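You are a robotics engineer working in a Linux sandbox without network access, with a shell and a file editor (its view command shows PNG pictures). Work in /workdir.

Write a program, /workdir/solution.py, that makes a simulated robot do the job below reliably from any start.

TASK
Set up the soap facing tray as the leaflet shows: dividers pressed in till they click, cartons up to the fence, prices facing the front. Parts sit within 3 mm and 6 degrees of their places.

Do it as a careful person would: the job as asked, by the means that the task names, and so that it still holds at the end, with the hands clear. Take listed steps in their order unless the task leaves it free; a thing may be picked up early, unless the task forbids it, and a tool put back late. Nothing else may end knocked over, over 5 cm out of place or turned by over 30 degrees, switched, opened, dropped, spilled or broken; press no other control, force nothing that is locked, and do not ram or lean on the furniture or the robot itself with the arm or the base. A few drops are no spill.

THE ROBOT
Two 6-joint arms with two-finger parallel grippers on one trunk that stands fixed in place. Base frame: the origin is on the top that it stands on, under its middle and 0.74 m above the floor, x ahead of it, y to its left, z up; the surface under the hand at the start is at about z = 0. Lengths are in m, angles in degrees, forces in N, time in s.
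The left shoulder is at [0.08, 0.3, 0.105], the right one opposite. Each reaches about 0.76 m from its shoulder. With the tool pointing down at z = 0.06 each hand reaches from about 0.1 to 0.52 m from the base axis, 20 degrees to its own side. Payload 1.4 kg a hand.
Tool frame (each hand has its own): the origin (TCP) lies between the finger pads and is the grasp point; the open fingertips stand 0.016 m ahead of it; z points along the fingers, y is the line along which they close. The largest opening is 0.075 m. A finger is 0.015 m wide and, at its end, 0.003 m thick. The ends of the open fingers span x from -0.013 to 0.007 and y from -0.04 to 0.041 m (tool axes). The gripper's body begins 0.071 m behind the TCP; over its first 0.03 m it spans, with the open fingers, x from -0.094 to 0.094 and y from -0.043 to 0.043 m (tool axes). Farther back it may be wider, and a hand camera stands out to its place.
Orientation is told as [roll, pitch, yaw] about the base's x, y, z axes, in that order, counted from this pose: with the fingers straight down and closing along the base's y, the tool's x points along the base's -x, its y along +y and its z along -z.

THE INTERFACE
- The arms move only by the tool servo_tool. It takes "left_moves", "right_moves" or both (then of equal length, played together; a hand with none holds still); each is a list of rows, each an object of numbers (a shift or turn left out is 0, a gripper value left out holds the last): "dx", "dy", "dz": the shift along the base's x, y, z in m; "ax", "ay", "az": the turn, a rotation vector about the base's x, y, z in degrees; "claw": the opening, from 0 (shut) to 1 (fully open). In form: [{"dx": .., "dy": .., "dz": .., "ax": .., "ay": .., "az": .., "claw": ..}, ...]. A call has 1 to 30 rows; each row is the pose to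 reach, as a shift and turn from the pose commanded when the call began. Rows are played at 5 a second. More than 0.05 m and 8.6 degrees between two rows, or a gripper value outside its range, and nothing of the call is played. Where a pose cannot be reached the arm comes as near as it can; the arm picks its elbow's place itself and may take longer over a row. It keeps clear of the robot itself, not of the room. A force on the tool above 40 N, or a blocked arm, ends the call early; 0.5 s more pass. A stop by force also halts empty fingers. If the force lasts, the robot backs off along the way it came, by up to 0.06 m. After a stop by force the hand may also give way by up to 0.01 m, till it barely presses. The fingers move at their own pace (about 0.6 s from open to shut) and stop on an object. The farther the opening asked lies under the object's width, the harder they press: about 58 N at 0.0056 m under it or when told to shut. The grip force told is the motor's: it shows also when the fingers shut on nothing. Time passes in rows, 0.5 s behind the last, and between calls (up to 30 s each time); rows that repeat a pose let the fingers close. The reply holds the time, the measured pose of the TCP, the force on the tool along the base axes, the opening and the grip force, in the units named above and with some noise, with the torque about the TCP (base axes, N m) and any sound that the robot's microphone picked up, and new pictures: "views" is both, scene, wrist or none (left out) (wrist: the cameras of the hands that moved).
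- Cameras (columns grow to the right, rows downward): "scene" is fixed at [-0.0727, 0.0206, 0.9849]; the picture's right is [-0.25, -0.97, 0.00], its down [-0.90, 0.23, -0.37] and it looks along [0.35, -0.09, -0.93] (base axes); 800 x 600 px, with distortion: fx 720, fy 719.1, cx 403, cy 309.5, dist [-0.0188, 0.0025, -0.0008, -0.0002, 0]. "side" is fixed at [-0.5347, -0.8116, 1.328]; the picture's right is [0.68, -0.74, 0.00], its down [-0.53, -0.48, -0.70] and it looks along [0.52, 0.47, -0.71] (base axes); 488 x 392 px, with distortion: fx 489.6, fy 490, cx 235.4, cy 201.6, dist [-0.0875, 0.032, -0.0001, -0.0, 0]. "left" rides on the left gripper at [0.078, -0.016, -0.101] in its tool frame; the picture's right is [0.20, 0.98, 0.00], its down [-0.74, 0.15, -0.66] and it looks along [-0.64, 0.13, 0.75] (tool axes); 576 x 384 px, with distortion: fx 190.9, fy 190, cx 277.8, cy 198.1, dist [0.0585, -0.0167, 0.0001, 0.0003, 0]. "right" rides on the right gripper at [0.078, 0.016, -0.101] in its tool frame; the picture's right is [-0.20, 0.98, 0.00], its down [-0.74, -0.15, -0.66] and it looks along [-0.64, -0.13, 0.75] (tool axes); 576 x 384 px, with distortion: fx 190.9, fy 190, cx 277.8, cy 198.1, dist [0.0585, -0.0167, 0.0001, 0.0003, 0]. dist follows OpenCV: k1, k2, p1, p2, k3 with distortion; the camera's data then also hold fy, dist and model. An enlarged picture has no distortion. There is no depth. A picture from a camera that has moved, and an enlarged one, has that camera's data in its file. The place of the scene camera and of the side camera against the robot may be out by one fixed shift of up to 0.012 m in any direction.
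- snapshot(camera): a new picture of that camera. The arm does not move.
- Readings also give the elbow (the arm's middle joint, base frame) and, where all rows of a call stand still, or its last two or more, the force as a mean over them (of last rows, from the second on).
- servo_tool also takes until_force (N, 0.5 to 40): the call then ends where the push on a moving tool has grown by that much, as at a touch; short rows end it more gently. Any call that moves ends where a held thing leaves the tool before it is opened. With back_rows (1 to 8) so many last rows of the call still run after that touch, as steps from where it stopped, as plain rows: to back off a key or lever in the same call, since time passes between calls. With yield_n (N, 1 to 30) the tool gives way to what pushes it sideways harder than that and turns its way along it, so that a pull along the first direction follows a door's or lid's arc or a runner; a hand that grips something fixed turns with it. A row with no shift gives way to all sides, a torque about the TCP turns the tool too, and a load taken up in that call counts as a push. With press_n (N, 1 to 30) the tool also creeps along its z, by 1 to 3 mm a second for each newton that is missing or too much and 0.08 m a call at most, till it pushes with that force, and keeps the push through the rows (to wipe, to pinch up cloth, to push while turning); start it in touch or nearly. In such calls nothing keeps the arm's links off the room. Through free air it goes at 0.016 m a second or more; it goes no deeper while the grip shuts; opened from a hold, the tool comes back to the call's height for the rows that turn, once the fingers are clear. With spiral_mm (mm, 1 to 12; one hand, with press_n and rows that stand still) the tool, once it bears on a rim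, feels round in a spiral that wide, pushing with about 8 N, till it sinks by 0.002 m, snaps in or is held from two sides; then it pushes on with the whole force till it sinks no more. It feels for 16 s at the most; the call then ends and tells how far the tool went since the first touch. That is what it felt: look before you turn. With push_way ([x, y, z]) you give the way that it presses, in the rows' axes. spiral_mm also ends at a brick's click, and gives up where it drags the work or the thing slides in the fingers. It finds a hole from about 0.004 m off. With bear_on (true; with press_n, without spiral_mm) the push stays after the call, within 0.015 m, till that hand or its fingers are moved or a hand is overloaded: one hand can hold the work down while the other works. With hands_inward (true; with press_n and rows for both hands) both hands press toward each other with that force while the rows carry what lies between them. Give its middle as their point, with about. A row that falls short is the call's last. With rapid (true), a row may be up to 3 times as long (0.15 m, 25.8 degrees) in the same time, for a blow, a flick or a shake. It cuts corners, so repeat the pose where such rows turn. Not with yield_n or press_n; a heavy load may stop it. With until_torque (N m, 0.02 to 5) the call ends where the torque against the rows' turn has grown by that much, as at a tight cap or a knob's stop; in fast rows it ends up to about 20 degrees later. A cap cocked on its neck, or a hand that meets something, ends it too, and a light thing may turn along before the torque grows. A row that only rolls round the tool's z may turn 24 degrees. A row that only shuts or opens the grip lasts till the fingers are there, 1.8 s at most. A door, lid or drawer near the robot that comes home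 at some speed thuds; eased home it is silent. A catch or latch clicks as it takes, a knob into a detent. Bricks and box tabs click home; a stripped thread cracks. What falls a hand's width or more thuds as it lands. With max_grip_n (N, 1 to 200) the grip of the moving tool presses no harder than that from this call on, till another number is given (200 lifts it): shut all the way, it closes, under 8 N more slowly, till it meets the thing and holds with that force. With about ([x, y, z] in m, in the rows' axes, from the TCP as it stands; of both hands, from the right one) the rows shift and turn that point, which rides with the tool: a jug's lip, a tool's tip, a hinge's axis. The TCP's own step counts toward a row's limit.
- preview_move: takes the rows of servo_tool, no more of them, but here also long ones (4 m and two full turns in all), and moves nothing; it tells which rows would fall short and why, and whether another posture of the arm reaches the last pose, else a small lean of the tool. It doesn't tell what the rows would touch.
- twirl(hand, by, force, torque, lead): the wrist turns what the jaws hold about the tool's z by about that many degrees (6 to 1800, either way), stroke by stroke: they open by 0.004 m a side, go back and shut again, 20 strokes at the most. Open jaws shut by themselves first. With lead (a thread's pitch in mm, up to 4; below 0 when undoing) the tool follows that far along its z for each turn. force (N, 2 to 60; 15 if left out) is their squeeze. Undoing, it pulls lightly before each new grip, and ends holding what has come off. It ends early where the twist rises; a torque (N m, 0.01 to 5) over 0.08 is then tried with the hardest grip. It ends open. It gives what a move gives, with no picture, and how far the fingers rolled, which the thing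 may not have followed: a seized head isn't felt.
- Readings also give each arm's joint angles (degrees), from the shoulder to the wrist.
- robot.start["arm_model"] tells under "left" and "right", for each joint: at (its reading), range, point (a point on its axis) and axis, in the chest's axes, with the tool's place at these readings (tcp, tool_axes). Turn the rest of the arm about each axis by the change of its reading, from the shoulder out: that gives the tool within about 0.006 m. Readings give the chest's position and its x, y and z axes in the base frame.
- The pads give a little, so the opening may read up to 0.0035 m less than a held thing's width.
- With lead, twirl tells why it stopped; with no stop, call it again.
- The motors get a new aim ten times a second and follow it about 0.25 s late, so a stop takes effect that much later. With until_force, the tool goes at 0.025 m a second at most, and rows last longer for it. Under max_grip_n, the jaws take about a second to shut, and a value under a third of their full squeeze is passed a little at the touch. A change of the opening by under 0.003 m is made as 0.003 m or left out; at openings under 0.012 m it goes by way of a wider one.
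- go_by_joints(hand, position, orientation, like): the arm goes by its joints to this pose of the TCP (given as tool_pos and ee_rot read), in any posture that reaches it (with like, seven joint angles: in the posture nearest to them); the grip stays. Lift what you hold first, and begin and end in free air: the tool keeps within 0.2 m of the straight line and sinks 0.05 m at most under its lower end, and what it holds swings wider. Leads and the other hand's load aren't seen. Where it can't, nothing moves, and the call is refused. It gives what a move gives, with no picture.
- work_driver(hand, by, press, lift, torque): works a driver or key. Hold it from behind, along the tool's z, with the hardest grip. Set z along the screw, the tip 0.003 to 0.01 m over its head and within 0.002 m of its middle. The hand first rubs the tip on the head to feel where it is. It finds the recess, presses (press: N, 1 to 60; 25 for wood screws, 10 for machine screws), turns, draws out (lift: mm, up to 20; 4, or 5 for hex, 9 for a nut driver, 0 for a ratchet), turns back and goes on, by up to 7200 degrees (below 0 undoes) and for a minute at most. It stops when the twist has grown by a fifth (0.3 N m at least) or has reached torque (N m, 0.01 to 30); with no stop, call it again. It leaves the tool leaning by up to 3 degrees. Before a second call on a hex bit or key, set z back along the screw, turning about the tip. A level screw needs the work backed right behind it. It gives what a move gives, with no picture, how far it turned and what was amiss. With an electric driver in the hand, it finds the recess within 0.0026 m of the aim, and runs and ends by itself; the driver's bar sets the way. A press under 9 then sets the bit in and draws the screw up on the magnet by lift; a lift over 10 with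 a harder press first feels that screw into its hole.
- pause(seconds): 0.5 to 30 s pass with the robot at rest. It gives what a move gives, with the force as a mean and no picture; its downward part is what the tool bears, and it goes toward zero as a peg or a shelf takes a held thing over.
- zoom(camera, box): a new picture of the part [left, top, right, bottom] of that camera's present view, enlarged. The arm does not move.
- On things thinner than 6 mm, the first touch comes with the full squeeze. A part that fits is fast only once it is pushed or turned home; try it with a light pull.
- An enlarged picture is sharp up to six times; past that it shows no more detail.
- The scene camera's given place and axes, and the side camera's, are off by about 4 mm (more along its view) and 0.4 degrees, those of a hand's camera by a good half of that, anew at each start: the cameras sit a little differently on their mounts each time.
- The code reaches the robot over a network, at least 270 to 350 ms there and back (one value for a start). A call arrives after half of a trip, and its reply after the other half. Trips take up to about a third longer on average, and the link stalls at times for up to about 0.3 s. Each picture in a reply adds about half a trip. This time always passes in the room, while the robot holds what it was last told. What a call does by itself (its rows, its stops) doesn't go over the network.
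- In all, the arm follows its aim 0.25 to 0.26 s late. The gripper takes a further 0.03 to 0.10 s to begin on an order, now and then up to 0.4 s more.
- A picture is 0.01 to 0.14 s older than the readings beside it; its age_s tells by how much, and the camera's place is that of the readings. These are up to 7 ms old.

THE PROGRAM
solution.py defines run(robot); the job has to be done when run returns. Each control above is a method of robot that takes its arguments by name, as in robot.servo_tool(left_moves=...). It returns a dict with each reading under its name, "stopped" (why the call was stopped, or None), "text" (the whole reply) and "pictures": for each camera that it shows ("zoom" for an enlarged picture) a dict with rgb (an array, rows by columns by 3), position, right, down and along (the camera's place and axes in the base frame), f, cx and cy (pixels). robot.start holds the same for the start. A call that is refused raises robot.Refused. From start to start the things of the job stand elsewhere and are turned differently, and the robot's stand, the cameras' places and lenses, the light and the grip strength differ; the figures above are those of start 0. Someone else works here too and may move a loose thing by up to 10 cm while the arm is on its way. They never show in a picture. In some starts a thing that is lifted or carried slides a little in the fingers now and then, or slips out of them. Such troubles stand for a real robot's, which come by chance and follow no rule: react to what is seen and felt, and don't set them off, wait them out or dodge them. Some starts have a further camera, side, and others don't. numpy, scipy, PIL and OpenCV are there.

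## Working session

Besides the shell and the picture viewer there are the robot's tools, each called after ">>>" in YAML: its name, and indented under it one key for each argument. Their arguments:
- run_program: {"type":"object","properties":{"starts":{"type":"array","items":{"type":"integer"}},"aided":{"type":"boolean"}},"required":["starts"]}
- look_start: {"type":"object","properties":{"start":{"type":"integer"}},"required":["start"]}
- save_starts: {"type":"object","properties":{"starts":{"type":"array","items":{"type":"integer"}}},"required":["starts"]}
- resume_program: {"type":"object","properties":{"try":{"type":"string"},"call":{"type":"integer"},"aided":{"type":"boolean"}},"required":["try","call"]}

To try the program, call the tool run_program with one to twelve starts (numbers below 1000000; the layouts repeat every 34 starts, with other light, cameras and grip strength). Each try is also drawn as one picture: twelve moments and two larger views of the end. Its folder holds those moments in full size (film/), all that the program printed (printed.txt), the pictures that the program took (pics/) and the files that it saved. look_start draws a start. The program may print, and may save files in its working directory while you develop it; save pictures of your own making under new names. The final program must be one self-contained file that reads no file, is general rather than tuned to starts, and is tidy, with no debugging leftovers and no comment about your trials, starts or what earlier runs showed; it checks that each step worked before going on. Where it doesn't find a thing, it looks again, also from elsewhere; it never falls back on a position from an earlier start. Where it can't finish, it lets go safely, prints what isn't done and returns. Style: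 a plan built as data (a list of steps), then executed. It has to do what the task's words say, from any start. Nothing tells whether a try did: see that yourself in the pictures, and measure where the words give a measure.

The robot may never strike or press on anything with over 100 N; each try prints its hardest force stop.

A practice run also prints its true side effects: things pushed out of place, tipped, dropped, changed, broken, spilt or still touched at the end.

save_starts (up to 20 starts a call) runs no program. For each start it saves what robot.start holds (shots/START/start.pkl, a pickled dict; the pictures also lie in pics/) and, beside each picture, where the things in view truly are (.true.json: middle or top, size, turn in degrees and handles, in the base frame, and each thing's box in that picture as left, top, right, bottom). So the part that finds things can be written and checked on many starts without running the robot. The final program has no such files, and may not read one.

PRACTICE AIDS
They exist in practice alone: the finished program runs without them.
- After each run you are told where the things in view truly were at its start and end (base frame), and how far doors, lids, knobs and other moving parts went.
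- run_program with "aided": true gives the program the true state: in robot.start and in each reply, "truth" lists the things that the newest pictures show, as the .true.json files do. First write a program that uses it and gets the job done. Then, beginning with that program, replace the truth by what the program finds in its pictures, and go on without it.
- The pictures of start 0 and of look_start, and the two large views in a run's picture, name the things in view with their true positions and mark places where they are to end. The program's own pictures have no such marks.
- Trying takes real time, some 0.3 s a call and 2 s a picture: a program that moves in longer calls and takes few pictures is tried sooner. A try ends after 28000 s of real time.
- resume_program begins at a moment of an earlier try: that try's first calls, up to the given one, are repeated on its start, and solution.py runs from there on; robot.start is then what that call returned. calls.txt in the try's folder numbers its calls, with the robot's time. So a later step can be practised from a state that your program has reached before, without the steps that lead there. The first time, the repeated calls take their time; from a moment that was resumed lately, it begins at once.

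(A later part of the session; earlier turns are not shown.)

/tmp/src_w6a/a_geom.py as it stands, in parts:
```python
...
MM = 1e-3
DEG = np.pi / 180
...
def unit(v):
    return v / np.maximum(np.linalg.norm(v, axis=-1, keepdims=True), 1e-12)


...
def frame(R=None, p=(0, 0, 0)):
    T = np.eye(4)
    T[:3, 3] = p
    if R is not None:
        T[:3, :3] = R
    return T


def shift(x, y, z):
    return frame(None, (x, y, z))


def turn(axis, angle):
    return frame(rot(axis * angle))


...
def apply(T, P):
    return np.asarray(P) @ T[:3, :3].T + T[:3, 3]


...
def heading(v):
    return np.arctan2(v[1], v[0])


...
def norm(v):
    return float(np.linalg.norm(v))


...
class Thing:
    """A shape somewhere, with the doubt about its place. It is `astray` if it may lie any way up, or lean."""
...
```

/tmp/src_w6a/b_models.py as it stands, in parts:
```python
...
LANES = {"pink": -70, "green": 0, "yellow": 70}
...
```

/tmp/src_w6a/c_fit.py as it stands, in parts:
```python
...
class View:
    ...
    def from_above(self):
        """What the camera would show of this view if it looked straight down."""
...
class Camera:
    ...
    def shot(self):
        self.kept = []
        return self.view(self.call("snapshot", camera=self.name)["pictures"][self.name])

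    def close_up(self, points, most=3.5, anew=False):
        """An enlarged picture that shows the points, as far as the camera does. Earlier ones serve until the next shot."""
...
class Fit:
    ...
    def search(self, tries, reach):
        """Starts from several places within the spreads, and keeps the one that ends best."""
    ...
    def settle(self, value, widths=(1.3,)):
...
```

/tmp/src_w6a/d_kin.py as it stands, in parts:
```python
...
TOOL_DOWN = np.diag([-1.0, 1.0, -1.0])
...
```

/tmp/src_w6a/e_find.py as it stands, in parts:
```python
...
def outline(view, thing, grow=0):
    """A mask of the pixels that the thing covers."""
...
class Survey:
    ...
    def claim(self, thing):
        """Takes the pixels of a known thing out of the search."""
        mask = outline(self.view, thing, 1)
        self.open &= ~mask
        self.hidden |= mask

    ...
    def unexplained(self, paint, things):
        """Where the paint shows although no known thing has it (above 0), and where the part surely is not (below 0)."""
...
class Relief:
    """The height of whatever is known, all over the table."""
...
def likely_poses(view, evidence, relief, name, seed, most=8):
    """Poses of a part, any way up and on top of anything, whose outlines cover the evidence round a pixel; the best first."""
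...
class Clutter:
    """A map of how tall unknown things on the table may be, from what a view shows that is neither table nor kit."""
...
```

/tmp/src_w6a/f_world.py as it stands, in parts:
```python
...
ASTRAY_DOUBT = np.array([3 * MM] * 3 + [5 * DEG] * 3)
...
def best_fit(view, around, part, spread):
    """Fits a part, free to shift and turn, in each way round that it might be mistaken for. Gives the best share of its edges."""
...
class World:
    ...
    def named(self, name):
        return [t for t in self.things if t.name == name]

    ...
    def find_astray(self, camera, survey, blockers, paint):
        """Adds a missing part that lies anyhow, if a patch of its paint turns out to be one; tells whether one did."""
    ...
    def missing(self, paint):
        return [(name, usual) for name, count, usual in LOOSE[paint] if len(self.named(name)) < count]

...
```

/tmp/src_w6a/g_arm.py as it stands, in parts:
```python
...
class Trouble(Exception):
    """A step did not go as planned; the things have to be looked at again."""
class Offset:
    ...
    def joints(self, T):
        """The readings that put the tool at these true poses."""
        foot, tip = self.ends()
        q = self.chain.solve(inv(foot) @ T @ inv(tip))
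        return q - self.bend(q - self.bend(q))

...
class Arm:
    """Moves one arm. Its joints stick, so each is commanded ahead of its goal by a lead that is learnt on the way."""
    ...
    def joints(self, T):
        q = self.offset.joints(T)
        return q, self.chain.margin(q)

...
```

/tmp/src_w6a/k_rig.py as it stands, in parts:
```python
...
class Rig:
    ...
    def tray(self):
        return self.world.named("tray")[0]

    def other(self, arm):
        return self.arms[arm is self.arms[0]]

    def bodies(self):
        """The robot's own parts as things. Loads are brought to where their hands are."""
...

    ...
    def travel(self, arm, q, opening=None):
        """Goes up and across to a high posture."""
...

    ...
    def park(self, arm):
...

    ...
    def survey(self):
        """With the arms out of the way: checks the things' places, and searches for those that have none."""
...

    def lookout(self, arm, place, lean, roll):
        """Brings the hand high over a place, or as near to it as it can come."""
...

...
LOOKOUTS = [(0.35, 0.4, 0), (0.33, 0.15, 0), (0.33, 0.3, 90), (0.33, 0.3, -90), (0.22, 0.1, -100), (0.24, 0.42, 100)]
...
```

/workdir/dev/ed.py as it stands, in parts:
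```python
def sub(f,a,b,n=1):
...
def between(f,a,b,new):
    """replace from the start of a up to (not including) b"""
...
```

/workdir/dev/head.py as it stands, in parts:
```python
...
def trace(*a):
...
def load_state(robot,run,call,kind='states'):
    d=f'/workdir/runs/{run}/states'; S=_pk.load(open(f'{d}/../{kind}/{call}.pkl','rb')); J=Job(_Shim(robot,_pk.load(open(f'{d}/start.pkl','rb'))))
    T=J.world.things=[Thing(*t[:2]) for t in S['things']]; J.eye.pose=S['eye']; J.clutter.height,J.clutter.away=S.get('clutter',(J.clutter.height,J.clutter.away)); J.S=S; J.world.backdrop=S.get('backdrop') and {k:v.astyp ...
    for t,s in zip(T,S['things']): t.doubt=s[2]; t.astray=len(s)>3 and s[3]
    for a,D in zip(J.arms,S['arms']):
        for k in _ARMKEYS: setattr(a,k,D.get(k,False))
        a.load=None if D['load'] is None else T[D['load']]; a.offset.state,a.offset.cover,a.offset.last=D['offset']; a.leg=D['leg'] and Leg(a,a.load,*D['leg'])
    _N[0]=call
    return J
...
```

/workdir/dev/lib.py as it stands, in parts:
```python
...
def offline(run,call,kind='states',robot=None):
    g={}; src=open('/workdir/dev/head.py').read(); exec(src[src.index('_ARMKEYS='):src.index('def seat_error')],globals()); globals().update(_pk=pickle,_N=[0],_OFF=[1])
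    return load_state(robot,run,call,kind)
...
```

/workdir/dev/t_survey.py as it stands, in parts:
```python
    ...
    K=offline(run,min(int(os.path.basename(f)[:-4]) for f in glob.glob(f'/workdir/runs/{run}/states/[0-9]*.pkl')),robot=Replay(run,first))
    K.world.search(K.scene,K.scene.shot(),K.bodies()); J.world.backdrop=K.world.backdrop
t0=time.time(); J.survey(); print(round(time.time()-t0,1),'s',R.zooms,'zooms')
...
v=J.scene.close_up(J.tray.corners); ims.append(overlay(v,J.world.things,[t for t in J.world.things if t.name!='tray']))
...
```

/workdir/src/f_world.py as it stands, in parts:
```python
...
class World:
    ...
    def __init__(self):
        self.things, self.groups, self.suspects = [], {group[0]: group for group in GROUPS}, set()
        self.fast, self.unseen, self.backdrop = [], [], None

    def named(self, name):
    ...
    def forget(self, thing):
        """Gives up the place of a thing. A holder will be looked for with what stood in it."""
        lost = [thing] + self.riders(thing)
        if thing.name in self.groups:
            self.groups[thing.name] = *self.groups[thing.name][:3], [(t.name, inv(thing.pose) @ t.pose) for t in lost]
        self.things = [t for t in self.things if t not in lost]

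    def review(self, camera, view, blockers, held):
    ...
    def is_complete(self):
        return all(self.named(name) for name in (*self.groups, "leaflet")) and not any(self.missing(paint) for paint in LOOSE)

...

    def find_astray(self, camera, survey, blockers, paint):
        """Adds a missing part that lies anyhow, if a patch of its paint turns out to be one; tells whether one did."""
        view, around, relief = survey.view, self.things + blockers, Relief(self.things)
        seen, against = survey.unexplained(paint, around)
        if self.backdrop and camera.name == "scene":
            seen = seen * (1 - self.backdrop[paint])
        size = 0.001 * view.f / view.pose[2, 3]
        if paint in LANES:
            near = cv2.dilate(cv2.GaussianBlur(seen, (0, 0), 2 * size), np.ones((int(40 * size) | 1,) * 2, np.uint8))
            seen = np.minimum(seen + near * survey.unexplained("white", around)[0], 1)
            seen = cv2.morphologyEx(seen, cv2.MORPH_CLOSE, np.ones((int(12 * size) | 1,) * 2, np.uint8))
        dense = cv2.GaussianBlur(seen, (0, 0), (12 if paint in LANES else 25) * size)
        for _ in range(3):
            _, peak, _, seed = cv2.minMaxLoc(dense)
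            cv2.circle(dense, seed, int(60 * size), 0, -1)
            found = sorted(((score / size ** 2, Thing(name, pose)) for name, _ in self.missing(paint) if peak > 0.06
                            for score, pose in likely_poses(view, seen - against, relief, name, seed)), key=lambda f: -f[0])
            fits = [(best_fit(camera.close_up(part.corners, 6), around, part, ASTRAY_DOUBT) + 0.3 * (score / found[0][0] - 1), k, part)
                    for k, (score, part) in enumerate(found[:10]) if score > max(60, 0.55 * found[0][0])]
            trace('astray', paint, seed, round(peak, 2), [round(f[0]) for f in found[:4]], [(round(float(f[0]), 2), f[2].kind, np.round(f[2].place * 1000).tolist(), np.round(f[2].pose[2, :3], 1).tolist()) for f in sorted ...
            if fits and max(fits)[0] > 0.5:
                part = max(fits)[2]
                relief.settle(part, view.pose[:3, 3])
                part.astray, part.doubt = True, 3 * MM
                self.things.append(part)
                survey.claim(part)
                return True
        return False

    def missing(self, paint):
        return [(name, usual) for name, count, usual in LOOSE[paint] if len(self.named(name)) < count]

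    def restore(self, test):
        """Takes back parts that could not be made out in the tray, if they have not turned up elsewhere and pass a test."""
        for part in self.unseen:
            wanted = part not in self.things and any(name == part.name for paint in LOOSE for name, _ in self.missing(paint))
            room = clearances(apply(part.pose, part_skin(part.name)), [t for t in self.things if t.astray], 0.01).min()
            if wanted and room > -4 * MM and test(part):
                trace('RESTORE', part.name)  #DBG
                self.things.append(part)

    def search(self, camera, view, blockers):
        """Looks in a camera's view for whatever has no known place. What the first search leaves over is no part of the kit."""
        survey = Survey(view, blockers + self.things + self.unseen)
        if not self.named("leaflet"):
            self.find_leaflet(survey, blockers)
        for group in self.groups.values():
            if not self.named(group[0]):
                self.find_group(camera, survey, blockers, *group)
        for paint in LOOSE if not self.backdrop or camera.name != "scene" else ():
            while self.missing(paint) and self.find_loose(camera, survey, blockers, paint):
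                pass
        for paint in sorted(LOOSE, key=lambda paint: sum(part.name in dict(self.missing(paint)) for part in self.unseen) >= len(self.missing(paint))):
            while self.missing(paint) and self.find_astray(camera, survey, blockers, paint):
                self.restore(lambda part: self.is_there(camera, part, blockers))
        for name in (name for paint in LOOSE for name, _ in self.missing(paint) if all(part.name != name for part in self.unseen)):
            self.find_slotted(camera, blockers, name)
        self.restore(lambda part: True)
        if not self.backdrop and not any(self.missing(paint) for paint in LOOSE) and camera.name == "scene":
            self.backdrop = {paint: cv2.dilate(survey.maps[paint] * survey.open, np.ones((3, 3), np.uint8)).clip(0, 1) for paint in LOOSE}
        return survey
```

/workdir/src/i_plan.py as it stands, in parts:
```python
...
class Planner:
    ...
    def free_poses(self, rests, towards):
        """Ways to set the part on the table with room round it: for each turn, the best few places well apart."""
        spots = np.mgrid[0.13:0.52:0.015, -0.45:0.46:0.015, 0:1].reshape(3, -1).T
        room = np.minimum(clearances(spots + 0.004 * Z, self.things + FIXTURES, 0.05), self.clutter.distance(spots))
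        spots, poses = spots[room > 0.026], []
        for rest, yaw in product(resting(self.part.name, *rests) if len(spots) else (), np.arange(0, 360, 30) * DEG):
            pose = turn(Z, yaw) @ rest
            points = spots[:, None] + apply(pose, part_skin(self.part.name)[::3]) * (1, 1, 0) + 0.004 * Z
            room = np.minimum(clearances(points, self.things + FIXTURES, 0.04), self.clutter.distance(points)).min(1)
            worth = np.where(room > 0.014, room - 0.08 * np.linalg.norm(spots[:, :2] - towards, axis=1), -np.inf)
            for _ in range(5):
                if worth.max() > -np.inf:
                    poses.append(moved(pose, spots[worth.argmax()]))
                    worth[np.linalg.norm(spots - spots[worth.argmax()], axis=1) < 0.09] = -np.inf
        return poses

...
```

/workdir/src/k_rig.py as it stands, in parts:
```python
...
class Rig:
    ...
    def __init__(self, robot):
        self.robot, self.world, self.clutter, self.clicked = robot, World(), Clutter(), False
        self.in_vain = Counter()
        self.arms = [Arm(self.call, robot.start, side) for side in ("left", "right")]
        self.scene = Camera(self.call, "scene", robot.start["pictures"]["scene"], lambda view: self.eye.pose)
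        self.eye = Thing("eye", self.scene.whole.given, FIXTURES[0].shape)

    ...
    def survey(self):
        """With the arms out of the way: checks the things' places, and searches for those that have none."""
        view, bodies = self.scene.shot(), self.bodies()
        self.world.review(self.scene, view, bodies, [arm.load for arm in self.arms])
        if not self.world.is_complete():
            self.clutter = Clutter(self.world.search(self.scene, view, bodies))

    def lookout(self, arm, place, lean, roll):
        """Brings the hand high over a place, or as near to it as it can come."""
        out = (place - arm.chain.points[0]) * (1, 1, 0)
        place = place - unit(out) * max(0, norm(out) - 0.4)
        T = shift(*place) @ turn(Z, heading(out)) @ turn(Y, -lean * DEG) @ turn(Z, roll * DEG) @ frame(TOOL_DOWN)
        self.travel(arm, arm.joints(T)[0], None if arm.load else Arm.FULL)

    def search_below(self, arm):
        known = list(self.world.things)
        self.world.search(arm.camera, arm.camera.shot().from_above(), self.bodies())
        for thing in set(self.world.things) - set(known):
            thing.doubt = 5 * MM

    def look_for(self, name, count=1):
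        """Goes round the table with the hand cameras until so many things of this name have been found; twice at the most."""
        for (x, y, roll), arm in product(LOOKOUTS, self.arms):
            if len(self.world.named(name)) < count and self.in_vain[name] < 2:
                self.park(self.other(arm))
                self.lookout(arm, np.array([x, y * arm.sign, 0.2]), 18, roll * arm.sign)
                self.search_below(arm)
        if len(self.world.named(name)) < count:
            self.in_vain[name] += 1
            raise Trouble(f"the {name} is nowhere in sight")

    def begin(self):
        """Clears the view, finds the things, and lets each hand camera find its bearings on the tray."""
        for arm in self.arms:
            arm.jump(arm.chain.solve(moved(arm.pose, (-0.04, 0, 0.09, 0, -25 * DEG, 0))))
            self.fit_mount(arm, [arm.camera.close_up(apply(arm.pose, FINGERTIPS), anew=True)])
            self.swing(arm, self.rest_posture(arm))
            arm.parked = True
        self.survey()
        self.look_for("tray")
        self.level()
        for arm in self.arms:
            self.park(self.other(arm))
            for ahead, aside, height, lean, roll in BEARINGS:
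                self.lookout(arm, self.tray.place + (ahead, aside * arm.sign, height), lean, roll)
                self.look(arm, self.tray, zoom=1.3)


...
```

View /workdir/v/a.png

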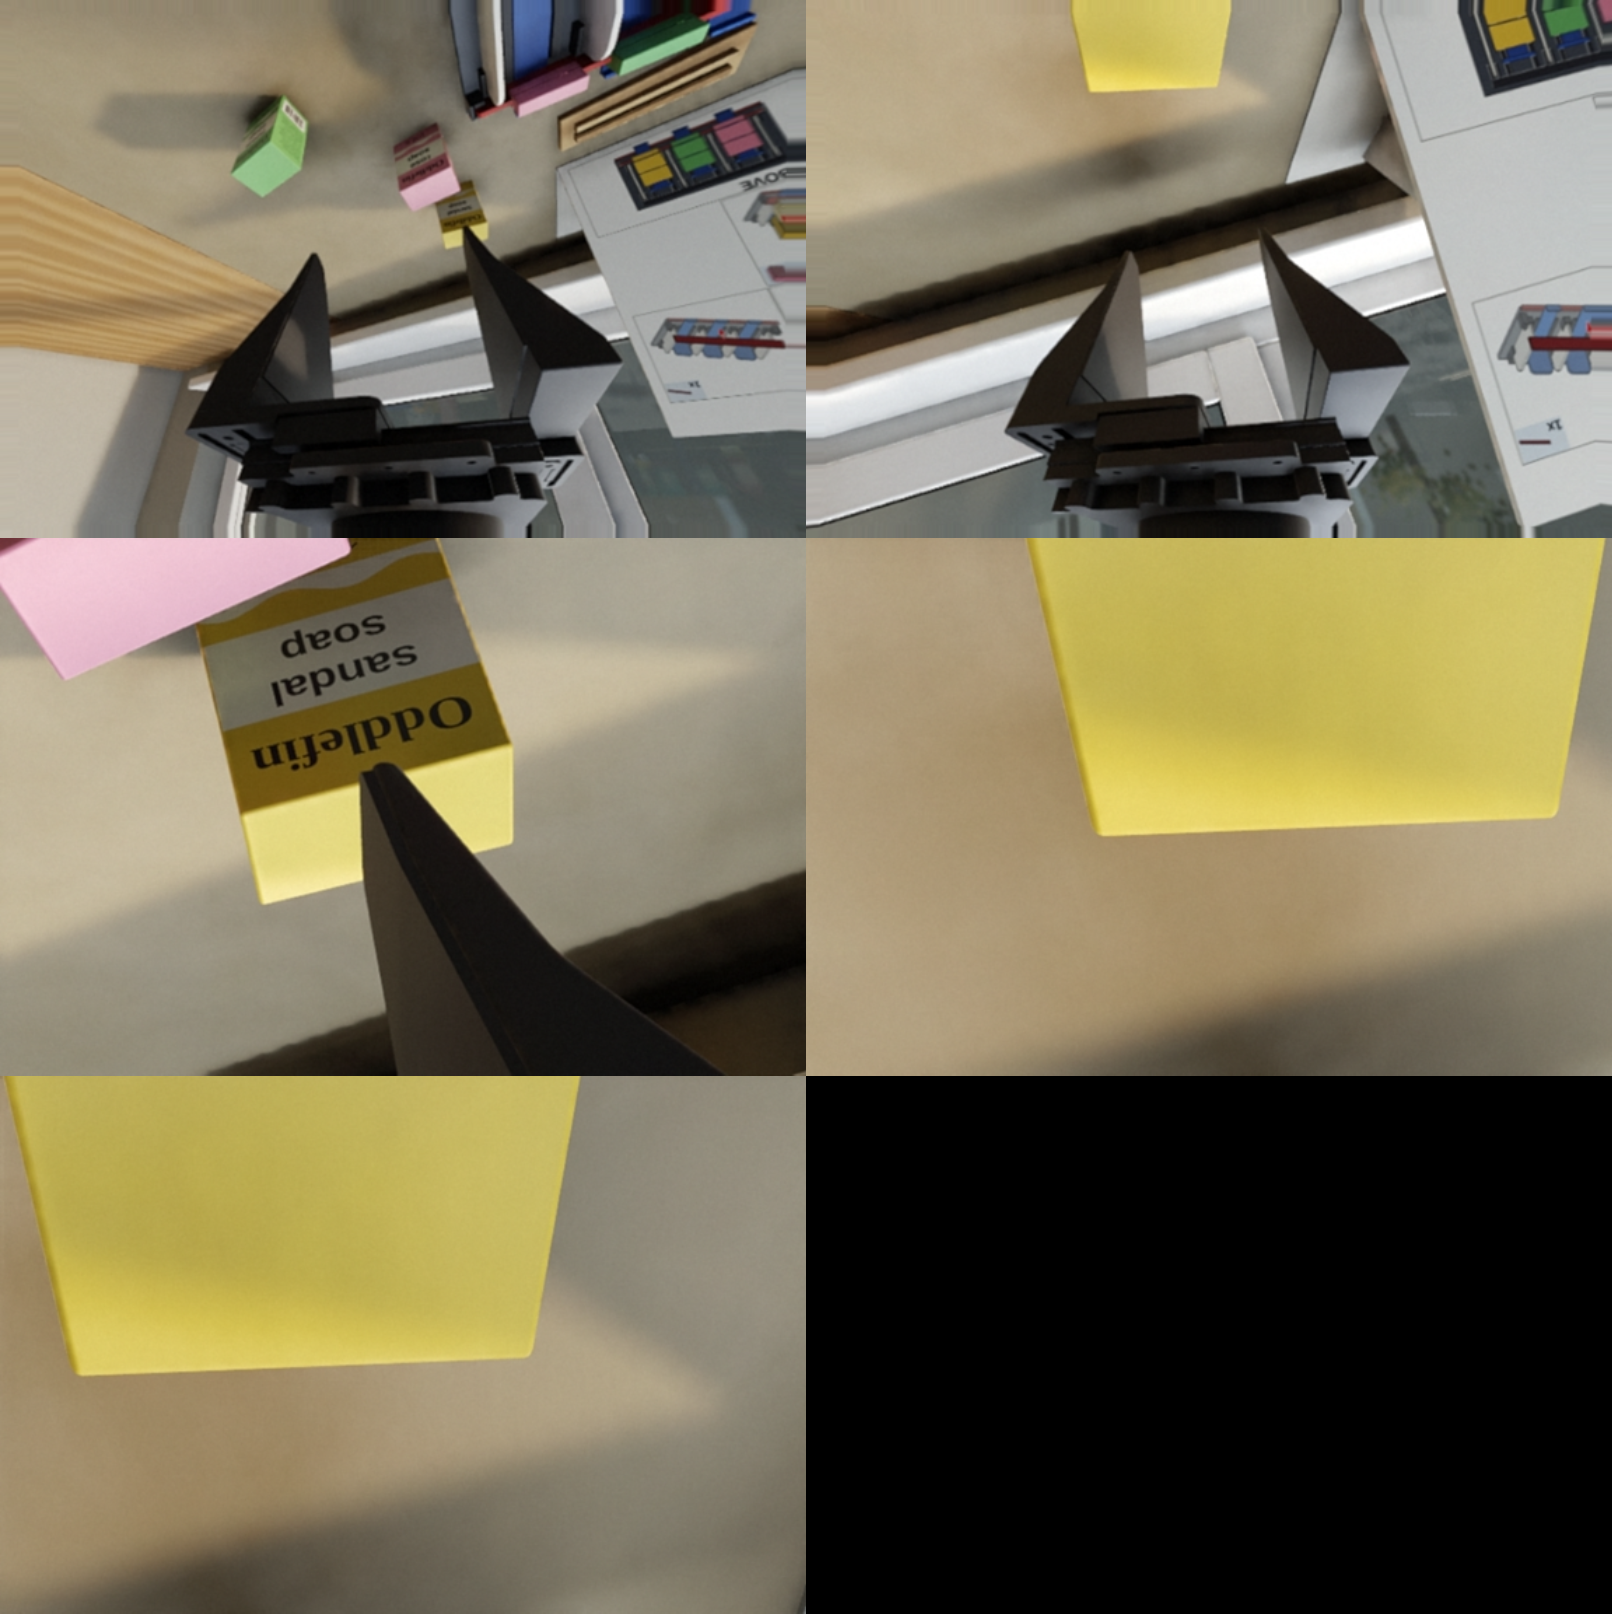

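```bash
cd /workdir && grep -h "astray" runs/017*/trace.txt | cut -c1-170 | head -30; cat dev/ed.py; cat src/g_arm.py
```

```text
[50] astray white (397, 378) 0.55 [2046, 2045, 2031, 2024] [(0.96, 'divider', [380.0, 23.0, 25.0], [0.9, -0.0, -0.4]), (0.94, 'divider', [380.0, 23.0, 23.0], [-0.9, 0.0, 
[102] astray blue (472, 509) 0.42 [2083, 2069, 2034, 2033] [(1.01, 'sled', [456.0, 314.0, 28.0], [-0.0, 0.0, 1.0]), (0.99, 'sled', [455.0, 313.0, 30.0], [-0.0, 0.0, 1.0])
[301] astray red (356, 410) 0.48 [5117, 4728, 4602, 3761] [(0.8, 'fence', [496.0, -28.0, 20.0], [0.0, 1.0, -0.0]), (0.66, 'fence', [496.0, -28.0, 19.0], [-0.0, 1.0, 0.2])
[414] astray yellow (388, 430) 0.7 [775, 773, 772, 771] [(1.01, 'ticket', [473.0, 83.0, 4.0], [0.0, -1.0, 0.0]), (1.01, 'ticket', [473.0, 83.0, 9.0], [0.1, 1.0, 0.0]), (0
[486] astray green (362, 267) 0.89 [1328, 1327, 1291, 1279] [(0.95, 'carton', [263.0, -185.0, 35.0], [0.0, -0.0, 1.0]), (0.89, 'carton', [263.0, -185.0, 35.0], [-0.0, 0.0
[50] astray white (39, 175) 0.1 [] []
[50] astray white (47, 359) 0.09 [] []
[50] astray white (101, 341) 0.08 [] []
[111] astray white (33, 175) 0.12 [] []
[111] astray white (47, 359) 0.09 [] []
[111] astray white (101, 339) 0.08 [] []
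[112] astray white (33, 175) 0.12 [] []
[112] astray white (47, 360) 0.09 [] []
[112] astray white (101, 340) 0.08 [] []
[129] astray blue (338, 236) 0.44 [2089, 2068, 2032, 1895] [(0.89, 'sled', [377.0, 47.0, 37.0], [-0.0, -0.0, 1.0]), (0.75, 'sled', [385.0, 48.0, 18.0], [0.1, 0.6, -0.8]),
[129] astray white (33, 175) 0.12 [] []
[129] astray white (47, 359) 0.09 [] []
[129] astray white (101, 341) 0.08 [] []
[168] astray white (33, 175) 0.12 [] []
[168] astray white (47, 359) 0.09 [] []
[168] astray white (101, 340) 0.08 [] []
[170] astray white (33, 175) 0.12 [] []
[170] astray white (47, 359) 0.09 [] []
[170] astray white (101, 341) 0.08 [] []
[188] astray white (34, 174) 0.12 [] []
[188] astray white (47, 360) 0.09 [] []
[188] astray white (101, 340) 0.08 [] []
[192] astray red (378, 189) 0.44 [3157, 3101, 3061, 3057] [(0.83, 'fence', [477.0, -3.0, 9.0], [-0.1, 1.0, -0.1]), (0.8, 'fence', [470.0, -0.0, 27.0], [0.0, -0.9, -0.4]),
[194] astray white (33, 175) 0.12 [] []
[194] astray white (47, 361) 0.09 [] []
def sub(f,a,b,n=1):
    f=f if '/' in f else __import__('glob').glob(f'/workdir/src/{f}*.py')[0]
    s=open(f).read(); assert s.count(a)>=1,(f,a); open(f,'w').write(s.replace(a,b) if n==0 else s.replace(a,b,n))
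def between(f,a,b,new):
    """replace from the start of a up to (not including) b"""
    f=f if '/' in f else __import__('glob').glob(f'/workdir/src/{f}*.py')[0]
    s=open(f).read(); i=s.index(a); j=len(s) if b is None else s.index(b,i+1); open(f,'w').write(s[:i]+new+s[j:])

# ---------------------------------------------------------------- the arms

class Trouble(Exception):
    """A step did not go as planned; the things have to be looked at again."""


class Offset:
    """A Kalman filter for how the tool truly lies against its reading.

    Its states: the joints' offsets, their sag, a shift and turn of the foot, a shift in the tool,
    and a further offset of each joint that holds only near the last posture."""

    SPREAD = np.r_[[1.3 * DEG] * 6, [0.6 * DEG] * 4, [6 * MM] * 3, [0.3 * DEG] * 3, [1.2 * MM] * 3, [0.22 * DEG] * 6]

    def __init__(self, chain, q):
        self.chain, self.last = chain, q
        self.state, self.cover = np.zeros(len(self.SPREAD)), np.diag(self.SPREAD ** 2)

    def weight(self, q):
        """How much of its greatest load each of the four middle joints bears."""
        T, points, axes = self.chain.forward(q)
        lever = cross(T[..., None, :3, 3] - 0.1 * T[..., None, :3, 2] - points[..., 1:5, :], -Z)
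        return (lever * axes[..., 1:5, :]).sum(-1) / (0.4, 0.3, 0.1, 0.1)

    def nearness(self, q):
        return np.exp(-((q - self.last) ** 2).sum(-1, keepdims=True))

    def bend(self, q):
        bend = self.state[:6] + self.nearness(q) * self.state[-6:]
        bend[..., 1:5] += self.weight(q) * self.state[6:10]
        return bend

    def ends(self):
        foot = shift(*self.chain.points[0])
        return moved(foot, self.state[10:16]) @ inv(foot), shift(*self.state[16:19])

    def pose(self, q):
        """The true poses of the tool at these readings."""
        foot, tip = self.ends()
        return foot @ self.chain.pose(q + self.bend(q)) @ tip

    def joints(self, T):
        """The readings that put the tool at these true poses."""
        foot, tip = self.ends()
        q = self.chain.solve(inv(foot) @ T @ inv(tip))
        return q - self.bend(q - self.bend(q))

    def basis(self, q):
        T, J = self.pose(q), self.chain.jacobian(q + self.bend(q))
        foot = np.r_[cross(np.eye(3), T[:3, 3] - self.chain.points[0]).T, np.eye(3)]
        return np.c_[J, J[:, 1:5] * self.weight(q), np.eye(6, 3), foot, np.r_[T[:3, :3], np.zeros((3, 3))], J]

    def expect(self, q):
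        """Moves the filter to this posture; gives the covariance of the tool's pose there."""
        fade = np.r_[np.ones(len(self.SPREAD) - 6), np.repeat(self.nearness(q), 6)]
        fresh = (1 - fade ** 2) * self.SPREAD ** 2
        fresh[-6:] += (0.08 * DEG) ** 2
        self.state, self.cover, self.last = self.state * fade, self.cover * np.outer(fade, fade) + np.diag(fresh), q
        return self.basis(q) @ self.cover @ self.basis(q).T

    def learn(self, T, cover):
        """Takes in the tool's pose as a picture showed it, with the covariance that was left."""
        H = self.basis(self.last)
        before = H @ self.cover @ H.T
        gain = self.cover @ H.T @ np.linalg.inv(before)
        for _ in range(2):
            self.state = self.state + gain @ gap(self.pose(self.last), T)
        self.cover = self.cover - gain @ (before - cover) @ gain.T


class Arm:
    """Moves one arm. Its joints stick, so each is commanded ahead of its goal by a lead that is learnt on the way."""

    STIFFNESS = np.array([80, 80, 80, 10, 10, 10.0])
    SCATTER = np.array([0.1, 0.15, 0.22, 0.12, 0.1, 0.1]) * DEG
    CHOICES = np.array([[k >> j & 1 for j in range(6)] for k in range(64)], bool)
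    FULL = 0.075

    def __init__(self, call, start, side):
        self.call, self.side, self.sign = call, side, 1 if side == "left" else -1
        self.chain = Chain(start, side)
        self.read(start)
        self.camera = Camera(call, side, start["pictures"][side], self.locate)
        self.mount = self.given_mount = inv(self.chain.pose(self.q)) @ self.camera.whole.given
        self.offset = Offset(self.chain, self.q)
        self.aim, self.in_step, self.parked = self.q, False, False
        self.ahead = np.array([0.3, 0.65, 1.0, 0.35, 0.35, 0.45]) * DEG
        self.behind = np.array([-0.3, -1.3, -0.6, -0.75, -0.35, -0.45]) * DEG
        self.load, self.leg, self.shut, self.unsure = None, None, False, False
        self.grip = self.first_grip = np.eye(4)

    def read(self, reply):
        if f"{self.side}_tool_pos" in reply:
            turned = Rotation.from_euler("xyz", reply[f"{self.side}_ee_rot"], degrees=True).as_matrix()
            self.q = self.chain.solve(frame(turned @ TOOL_DOWN, reply[f"{self.side}_tool_pos"]))
            self.opening, self.squeeze = reply[f"{self.side}_gripper_width"], reply[f"{self.side}_grip_force"]
            self.force, self.torque = (np.array(reply[f"{self.side}_{name}"]) for name in ("contact_force", "torque"))

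    def locate(self, view):
        """The hand camera's true pose. A picture brings a fresh reading of the arm with it."""
        if view:
            self.q = self.chain.solve(view.given @ inv(self.given_mount))
        return self.pose @ self.mount

    @property
    def pose(self):
        return self.offset.pose(self.q)

    @property
    def has_lost(self):
        """Whether the load has left the fingers: they are slack then, or shut on nothing."""
        return bool(self.load) and (self.squeeze < 4 or self.opening < 0.35 * self.leg.width)

    def joints(self, T):
        q = self.offset.joints(T)
        return q, self.chain.margin(q)

    def body(self, q=None, opening=None):
        """The hand and the arm's links as things."""
        q = self.q if q is None else q
        hand = hand_shape(self.sign, round((self.opening if opening is None else opening) / MM))
        return [Thing("hand", self.offset.pose(q), hand), Thing("arm", np.eye(4), arm_shape(self.chain, q))]

    def jump(self, q):
        """Goes to a posture by the robot's own way, after which the commanded pose is known exactly."""
        T = self.chain.pose(q)
        angles = Rotation.from_matrix(T[:3, :3] @ TOOL_DOWN).as_euler("xyz", degrees=True)
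        like = np.zeros(7)
        like[self.chain.used] = q / DEG
        self.call("go_by_joints", hand=self.side, position=T[:3, 3].tolist(), orientation=angles.tolist(), like=like.tolist())
        self.aim, self.in_step, self.parked = q, True, False

    def play(self, aims, opening=None, **options):
        """Commands these postures, with further rows wherever one would be too long."""
        path = [self.aim]
        for q in np.clip(aims, self.chain.lo + 0.003, self.chain.hi - 0.003):
            d = gap(self.chain.pose(path[-1]), self.chain.pose(q))
            path += list(np.linspace(path[-1], q, 2 + int(max(norm(d[:3]) / 0.045, norm(d[3:]) / (7.6 * DEG))))[1:])
        for first in range(1, len(path), 30):
            origin, rows = self.chain.pose(self.aim), []
            for T in self.chain.pose(np.array(path[first:first + 30])):
                d = gap(origin, T)
                rows.append(dict(zip(("dx", "dy", "dz", "ax", "ay", "az"), np.r_[d[:3], d[3:] / DEG].tolist())))
                if opening is not None:
                    rows[-1]["claw"] = float(np.clip(opening / self.FULL, 0, 1))
            self.shut = self.shut if opening is None else opening == 0
            reply = self.call("servo_tool", **{f"{self.side}_moves": rows}, **options)
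            self.aim, self.parked = path[first:first + 30][-1], False
            if reply["stopped"]:
                self.aim, self.in_step = self.q, False
                raise Trouble(f"the {self.side} arm was stopped: {reply['stopped']}")

    def spaced(self, path, step):
        """Postures along a path, at most `step` apart at the tool and closer at both ends."""
        path = np.vstack([self.q, path])
        poses = self.chain.pose(path)
        steps = [gap(a, b) for a, b in zip(poses, poses[1:])]
        along = np.r_[0, np.cumsum([max(norm(d[:3]), 0.25 * norm(d[3:]), 1e-7) for d in steps])]
        count = int(along[-1] / step) + 1
        pace = np.minimum(np.minimum(np.arange(count + 2) + 1, count + 2 - np.arange(count + 2)), 2) if count > 1 else np.ones(1)
        marks = along[-1] * np.cumsum(pace) / pace.sum()
        return np.array([np.interp(marks, along, joint) for joint in path.T]).T

    def lead(self, way):
        """The lead of each joint for going up or down; one that is to stay is held in the middle of its play."""
        return np.where(way > 0, self.ahead, np.where(way < 0, self.behind, (self.ahead + self.behind) / 2))

    def follow(self, path, step=0.03, free=True, opening=None):
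        """Runs along a path of postures. In free air it also learns the leads."""
        began, stands, way, aims = self.q, self.q, np.zeros(6), []
        for q in self.spaced(path, step):
            due = np.abs(q - stands) > 0.04 * DEG
            way, stands = np.where(due, np.sign(q - stands), way), np.where(due, q, stands)
            aims.append(stands + self.lead(way))
        self.play(aims + aims[-1:], opening)
        if free and np.abs(stands - self.q).max() > 2.5 * DEG:
            self.in_step = False
        elif free:
            self.learn_leads(way, stands - self.q, norm(self.q - began))

    def learn_leads(self, way, short, distance):
        """A joint that ended short of its goal needs more lead that way; after a long move, the other lead shifts too."""
        surprise, shared = 0.6 * np.clip(short, -DEG, DEG) * np.abs(way), 0.6 * min(1.0, distance / 0.3)
        self.ahead = self.ahead + surprise * np.where(way > 0, 1, shared)
        self.behind = np.minimum(self.behind + surprise * np.where(way > 0, shared, 1), self.ahead - 0.1 * DEG)

    def line(self, T, step=0.008, free=True, opening=None):
        """Takes the tool straight to a true pose."""
        here = self.pose
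        d = gap(here, T)
        count = int(max(norm(d[:3]) / 0.01, norm(d[3:]) / (3 * DEG))) + 1
        path, margin = self.joints(np.array([moved(here, d * (k + 1) / count) for k in range(count)]))
        if margin.min() < -1.5 * DEG:
            raise Trouble(f"the {self.side} arm cannot keep a straight line there")
        self.follow(path, step, free, opening)

    def misses(self, T, keys, weights, drop=False):
        """How far points on the tool are from their places at pose T, and how each joint moves them.

        With `drop`, it is what will be left of that once the shoulder alone has done its best."""
        here, J = self.pose, self.chain.jacobian(self.q)
        miss = ((apply(T, keys) - apply(here, keys)) * weights).ravel()
        A = ((J[:3].T + cross(J[3:].T, (keys @ here[:3, :3].T)[:, None])).swapaxes(1, 2) * weights[..., None]).reshape(-1, 6)
        rest = np.eye(len(miss)) - drop * np.outer(unit(A[:, 1]), unit(A[:, 1]))
        return rest @ miss, rest @ A

    def trim(self, T, keys, weights, enough, most=6, drop=False, free=True):
        """Short steps, each by as few joints as will do, until the points are near enough. Gives the miss that is left.

        Before a drop, only the joints that move finely are used. In touch, a joint that stays behind is sent farther."""
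        lag = np.zeros(6)
        for count in range(most + 1):
            miss, A = self.misses(T, keys, weights, drop)
            plans = []
            for used in self.CHOICES[~self.CHOICES[:, 1:3].any(1)] if drop else self.CHOICES:
                B = A * used
                step = np.linalg.solve(B.T @ B + 3e-5 * np.eye(6), B.T @ miss)
                plans.append((norm(miss - B @ step) ** 2 + norm(B * self.SCATTER * (0.5 if drop else 1)) ** 2, len(plans), step))
            _, choice, step = min(plans)
            trace('   trim', drop, round(np.abs(miss).max() * 1000, 2), np.round(step / DEG, 2), np.round(self.q / DEG, 2))  #DBG
            if not choice or np.abs(miss).max() < enough or count == most:
                return np.abs(miss).max()
            goal, lag = self.q + step, lag * (lag * step > 0)
            self.follow([goal + lag], 0.004, free)
            lag = np.clip(lag + 0.6 * (goal - self.q), -DEG, DEG) * (step != 0) * (not free)

    def dropped(self, q, height):
        """The posture with the tool lower by the shoulder alone, which is the way that strays least from what is foreseen."""
        return q - np.eye(6)[1] * height / self.chain.jacobian(q)[2, 1]

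    def drop(self, height):
        self.follow([self.dropped(self.q, height)], 0.003, free=height < 0)

    def over(self, T, height):
        """The pose from which a drop by that height ends at pose T."""
        return self.offset.pose(self.dropped(self.joints(T)[0], -height))

    def push(self, force, torque=(0, 0, 0), rest=None):
        """Pushes straight down, with a torque about the tool's point, by commanding the joints on from where they rest."""
        goal = (self.aim if rest is None else rest) + self.chain.jacobian(self.q).T @ np.r_[-Z * force, torque] / self.STIFFNESS
        self.play([*np.linspace(self.aim, goal, 4)[1:], goal])

    def relax(self):
        """Takes the push off every joint."""
        for _ in range(3):
            goal = self.q + self.lead(np.zeros(6))
            far = np.abs(goal - self.aim).max() > 1.5 * DEG
            self.play(np.linspace(self.aim, goal, 2 + 2 * far)[1:])
            if not far:
                break

    def set_fingers(self, opening, **options):
        self.play([self.aim] * 2, opening, **options)
```

```bash
cd /workdir && cp -r src /tmp/src_w8a && cd dev && python - <<'E'
from ed import *
sub('f_','''        self.fast, self.unseen, self.backdrop = [], [], None
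''','''        self.fast, self.unseen, self.forgotten, self.backdrop = [], [], [], None
''')
sub('f_','''        self.things = [t for t in self.things if t not in lost]
''','''        self.things, self.forgotten = [t for t in self.things if t not in lost], self.forgotten + lost
''')
between('f_','    def find_astray','    def missing','''    def find_astray(self, camera, survey, blockers, paint):
        """Adds a missing part that lies anyhow, if a patch of its paint turns out to be one; tells whether one did.

        The part has to cover paint that no known thing explains, and counts for less where it was taken to be in vain."""
        view, around, relief = survey.view, self.things + blockers, Relief(self.things)
        seen, against = survey.unexplained(paint, around)
        if self.backdrop and camera.name == "scene":
            seen = seen * (1 - self.backdrop[paint])
        seen, size = np.clip((seen - 0.2) / 0.65, 0, 1), 0.001 * view.f / view.pose[2, 3]
        if paint in LANES:
            near = cv2.dilate(cv2.GaussianBlur(seen, (0, 0), 2 * size), np.ones((int(40 * size) | 1,) * 2, np.uint8))
            seen = np.minimum(seen + near * survey.unexplained("white", around)[0], 1)
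            seen = cv2.morphologyEx(seen, cv2.MORPH_CLOSE, np.ones((int(12 * size) | 1,) * 2, np.uint8))

        def worth(part):
            share = best_fit(camera.close_up(part.corners, 6), around, part, ASTRAY_DOUBT)
            covered = seen[outline(view, part)]
            errors = sum(t.astray and t.name == part.name and norm(t.place - part.place) < 0.025 for t in self.forgotten)
            trace('      covered', round(covered.sum() / max(covered.size, 1), 2), errors)  #DBG
            return share - 0.07 * errors - 2 * max(0, 0.35 - covered.sum() / max(covered.size, 1))

        dense = cv2.GaussianBlur(seen, (0, 0), (12 if paint in LANES else 25) * size)
        for _ in range(3):
            _, peak, _, seed = cv2.minMaxLoc(dense)
            cv2.circle(dense, seed, int(60 * size), 0, -1)
            found = sorted(((score / size ** 2, Thing(name, pose)) for name, _ in self.missing(paint) if peak > 0.06
                            for score, pose in likely_poses(view, seen - against, relief, name, seed)), key=lambda f: -f[0])
            fits = [(worth(part) + 0.3 * (score / found[0][0] - 1), k, part)
                    for k, (score, part) in enumerate(found[:10]) if score > max(60, 0.55 * found[0][0])]
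            trace('astray', paint, seed, round(peak, 2), [round(f[0]) for f in found[:4]], [(round(float(f[0]), 2), f[2].kind, np.round(f[2].place * 1000).tolist(), np.round(f[2].pose[2, :3], 1).tolist()) for f in sorted(fits, reverse=True)[:3]])  #DBG
            if fits and max(fits)[0] > 0.5:
                part = max(fits)[2]
                relief.settle(part, view.pose[:3, 3])
                part.astray, part.doubt = True, 3 * MM
                self.things.append(part)
                survey.claim(part)
                return True
        return False

''')
between('k_','    def lookout','    def begin','''    def lookout(self, arm, place, lean, roll):
        """The posture with the hand high over a place, or as near to it as it can come."""
        out = (place - arm.chain.points[0]) * (1, 1, 0)
        place = place - unit(out) * max(0, norm(out) - 0.4)
        return arm.joints(shift(*place) @ turn(Z, heading(out)) @ turn(Y, -lean * DEG) @ turn(Z, roll * DEG) @ frame(TOOL_DOWN))[0]

    def search_below(self, arm):
        known = list(self.world.things)
        self.world.search(arm.camera, arm.camera.shot().from_above(), self.bodies())
        for thing in set(self.world.things) - set(known):
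            thing.doubt = 5 * MM

    def look_for(self, name, count=1):
        """Goes from lookout to lookout until so many things of this name have been found; to each twice at the most.

        It begins near the thing's last place. The scene camera looks first: it now sees what the parked arm hid."""
        last = next((t.place for t in self.world.forgotten[::-1] if t.name == name), np.array([0.15, 0, 0]))
        while len(self.world.named(name)) < count:
            posts = [(arm, self.lookout(arm, np.array([x, y * arm.sign, 0.2]), 18, roll * arm.sign)) for (x, y, roll), arm in product(LOOKOUTS, self.arms)]
            k = int(np.argmin([self.visits[name, k] + 0.5 * norm(apply(arm.offset.pose(q) @ arm.mount, 0.3 * Z) - last) for k, (arm, q) in enumerate(posts)]))
            if self.visits[name, k] >= 2:
                raise Trouble(f"the {name} is nowhere in sight")
            self.visits[name, k] += 1
            arm, q = posts[k]
            self.park(self.other(arm))
            self.travel(arm, q, None if arm.load else Arm.FULL)
            self.world.search(self.scene, self.scene.shot(), self.bodies())
            if len(self.world.named(name)) < count:
                self.search_below(arm)

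''')
sub('k_','self.in_vain = Counter()','self.visits = Counter()')
sub('k_','''                self.lookout(arm, self.tray.place + (ahead, aside * arm.sign, height), lean, roll)
''','''                self.travel(arm, self.lookout(arm, self.tray.place + (ahead, aside * arm.sign, height), lean, roll), Arm.FULL)
''')
E
grep -n "lookout\|in_vain" ../src/*.py e6.py | grep -v "def " | cut -c1-140; cat e6.py
```

```text
../src/k_rig.py:211:        """Goes from lookout to lookout until so many things of this name have been found; to each twice at the most.
../src/k_rig.py:216:            posts = [(arm, self.lookout(arm, np.array([x, y * arm.sign, 0.2]), 18, roll * arm.sign)) for (x, y, roll), a
../src/k_rig.py:241:                self.travel(arm, self.lookout(arm, self.tray.place + (ahead, aside * arm.sign, height), lean, roll), Arm
class Clumsy(Job):
    todo={}
    def fumble(self,arm,when):
        if arm.load and self.todo.get(arm.load.kind)==when:
            del self.todo[arm.load.kind]; trace('FUMBLE',arm.load.name,when,np.round(arm.pose[:3,3],3))
            arm.set_fingers(min(arm.opening+.02,.075)); arm.set_fingers(0.0); raise Trouble('fumbled')
    def come_over(self,arm,T,opening=None):
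        if arm.load: self.rise(arm)
        self.fumble(arm,0); super().come_over(arm,T,opening); self.fumble(arm,1)
def run(robot):
    J=Clumsy(robot); rng=np.random.default_rng(int(abs(robot.start['left_tool_pos'][0])*1e4)); J.TRIES=7
    J.todo={k:int(rng.random()<.35) for k in HOLDS}
    J.begin()
    for stage in PLAN[:5]:
        try: J.work_through([[stage[rng.integers(len(stage))]]])
        except Trouble as t:
            trace('GAVE UP',t); J.steps.pop(); J.finish()
            if stage[0][0]=='fence': PLAN[3][:]=PLAN[4]
    J.finish()
```

```bash
cd /workdir/dev && export OMP_NUM_THREADS=1 && python - <<'E'
from ed import *
sub('f_','self.fast, self.unseen, self.forgotten, self.backdrop = [], [], [], None','self.fast, self.unseen, self.forgotten, self.backdrop = [], [], [], {}')
sub('f_','''        if self.backdrop and camera.name == "scene":
            seen = seen * (1 - self.backdrop[paint])
''','''        if camera.name == "scene":
            seen = seen * (1 - self.backdrop.get(paint, 0))
''')
sub('f_','''        for _ in range(3):
            _, peak''','''        for _ in range(5):
            _, peak''')
sub('f_','''        return all(self.named(name) for name in (*self.groups, "leaflet")) and not any(self.missing(paint) for paint in LOOSE)''',
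'''        return all(self.named(name) for name in (*self.groups, "leaflet")) and all(paint in self.backdrop and not self.missing(paint) for paint in LOOSE)''')
sub('f_','''"""Looks in a camera's view for whatever has no known place. What the first search leaves over is no part of the kit."""''','''"""Looks in a camera's view for whatever has no known place."""''')
sub('f_','''        for paint in LOOSE if not self.backdrop or camera.name != "scene" else ():
''','''        for paint in (paint for paint in LOOSE if paint not in self.backdrop or camera.name != "scene"):
''')
between('f_','        if not self.backdrop and not any',None,'''        return survey

    def note_backdrop(self, survey):
        """What shows of a paint when all its parts have first been found is no part of the kit."""
        for paint in (paint for paint in LOOSE if paint not in self.backdrop and not self.missing(paint)):
            self.backdrop[paint] = cv2.dilate(survey.maps[paint] * survey.open, np.ones((3, 3), np.uint8)).clip(0, 1)
''')
sub('k_','''            self.clutter = Clutter(self.world.search(self.scene, view, bodies))
''','''            survey = self.world.search(self.scene, view, bodies)
            self.world.note_backdrop(survey)
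            self.clutter = Clutter(survey)
''')
sub('/workdir/dev/head.py',"J.world.backdrop=S.get('backdrop') and {k:v.astype(np.float32) for k,v in S['backdrop'].items()}","J.world.backdrop={k:v.astype(np.float32) for k,v in (S.get('backdrop') or {}).items()}")
sub('/workdir/dev/t_survey.py',"K.world.search(K.scene,K.scene.shot(),K.bodies());","K.world.note_backdrop(K.world.search(K.scene,K.scene.shot(),K.bodies()));")
E
ls ../runs/017_start1/states ../runs/017_start3/states | tr '\n' ' '; grep -hE "FUMBLE|FORGET" ../runs/017_start1/trace.txt; echo; grep -hE "FUMBLE|FORGET" ../runs/017_start3/trace.txt;  grep -h "astray" ../runs/017_start3/trace.txt | grep -v "\[\] \[\]" | cut -c1-150
```

```text
../runs/017_start1/states: 102.pkl 135.pkl 158.pkl 192.pkl 208.pkl 240.pkl 263.pkl 279.pkl 301.pkl 33.pkl 349.pkl 374.pkl 414.pkl 469.pkl 486.pkl 50.pkl 520.pkl 85.pkl start.pkl  ../runs/017_start3/states: 112.pkl 129.pkl 170.pkl 192.pkl 194.pkl 196.pkl 198.pkl 200.pkl 202.pkl 204.pkl 206.pkl 224.pkl 35.pkl 50.pkl start.pkl [43] FUMBLE divider 1 [ 0.384 -0.003  0.146]
[95] FUMBLE sled 0 [0.509 0.326 0.154]
[291] FUMBLE fence 0 [ 0.498 -0.077  0.13 ]
[406] FUMBLE yellow ticket 0 [0.365 0.017 0.139]
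[479] FUMBLE green carton 0 [ 0.263 -0.183  0.167]

[45] FUMBLE divider 0 [0.25 0.16 0.14]
[122] FUMBLE sled 1 [0.427 0.044 0.155]
[181] FUMBLE fence 0 [ 0.508 -0.021  0.142]
[217] FUMBLE yellow carton 1 [ 0.369 -0.095  0.164]
[129] astray blue (338, 236) 0.44 [2089, 2068, 2032, 1895] [(0.89, 'sled', [377.0, 47.0, 37.0], [-0.0, -0.0, 1.0]), (0.75, 'sled', [385.0, 48.0, 18.0]
[192] astray red (378, 189) 0.44 [3157, 3101, 3061, 3057] [(0.83, 'fence', [477.0, -3.0, 9.0], [-0.1, 1.0, -0.1]), (0.8, 'fence', [470.0, -0.0, 27.0],
[224] astray white (389, 220) 0.21 [424, 421, 332, 319] [(0.41, 'divider', [400.0, -31.0, 59.0], [-0.2, -0.9, -0.4]), (0.24, 'divider', [402.0, -38.0,
[224] astray yellow (385, 224) 0.88 [1858, 1854, 1842, 1833] [(0.7, 'carton', [405.0, -42.0, 40.0], [0.2, -1.0, -0.1]), (0.64, 'carton', [407.0, -43.0
```

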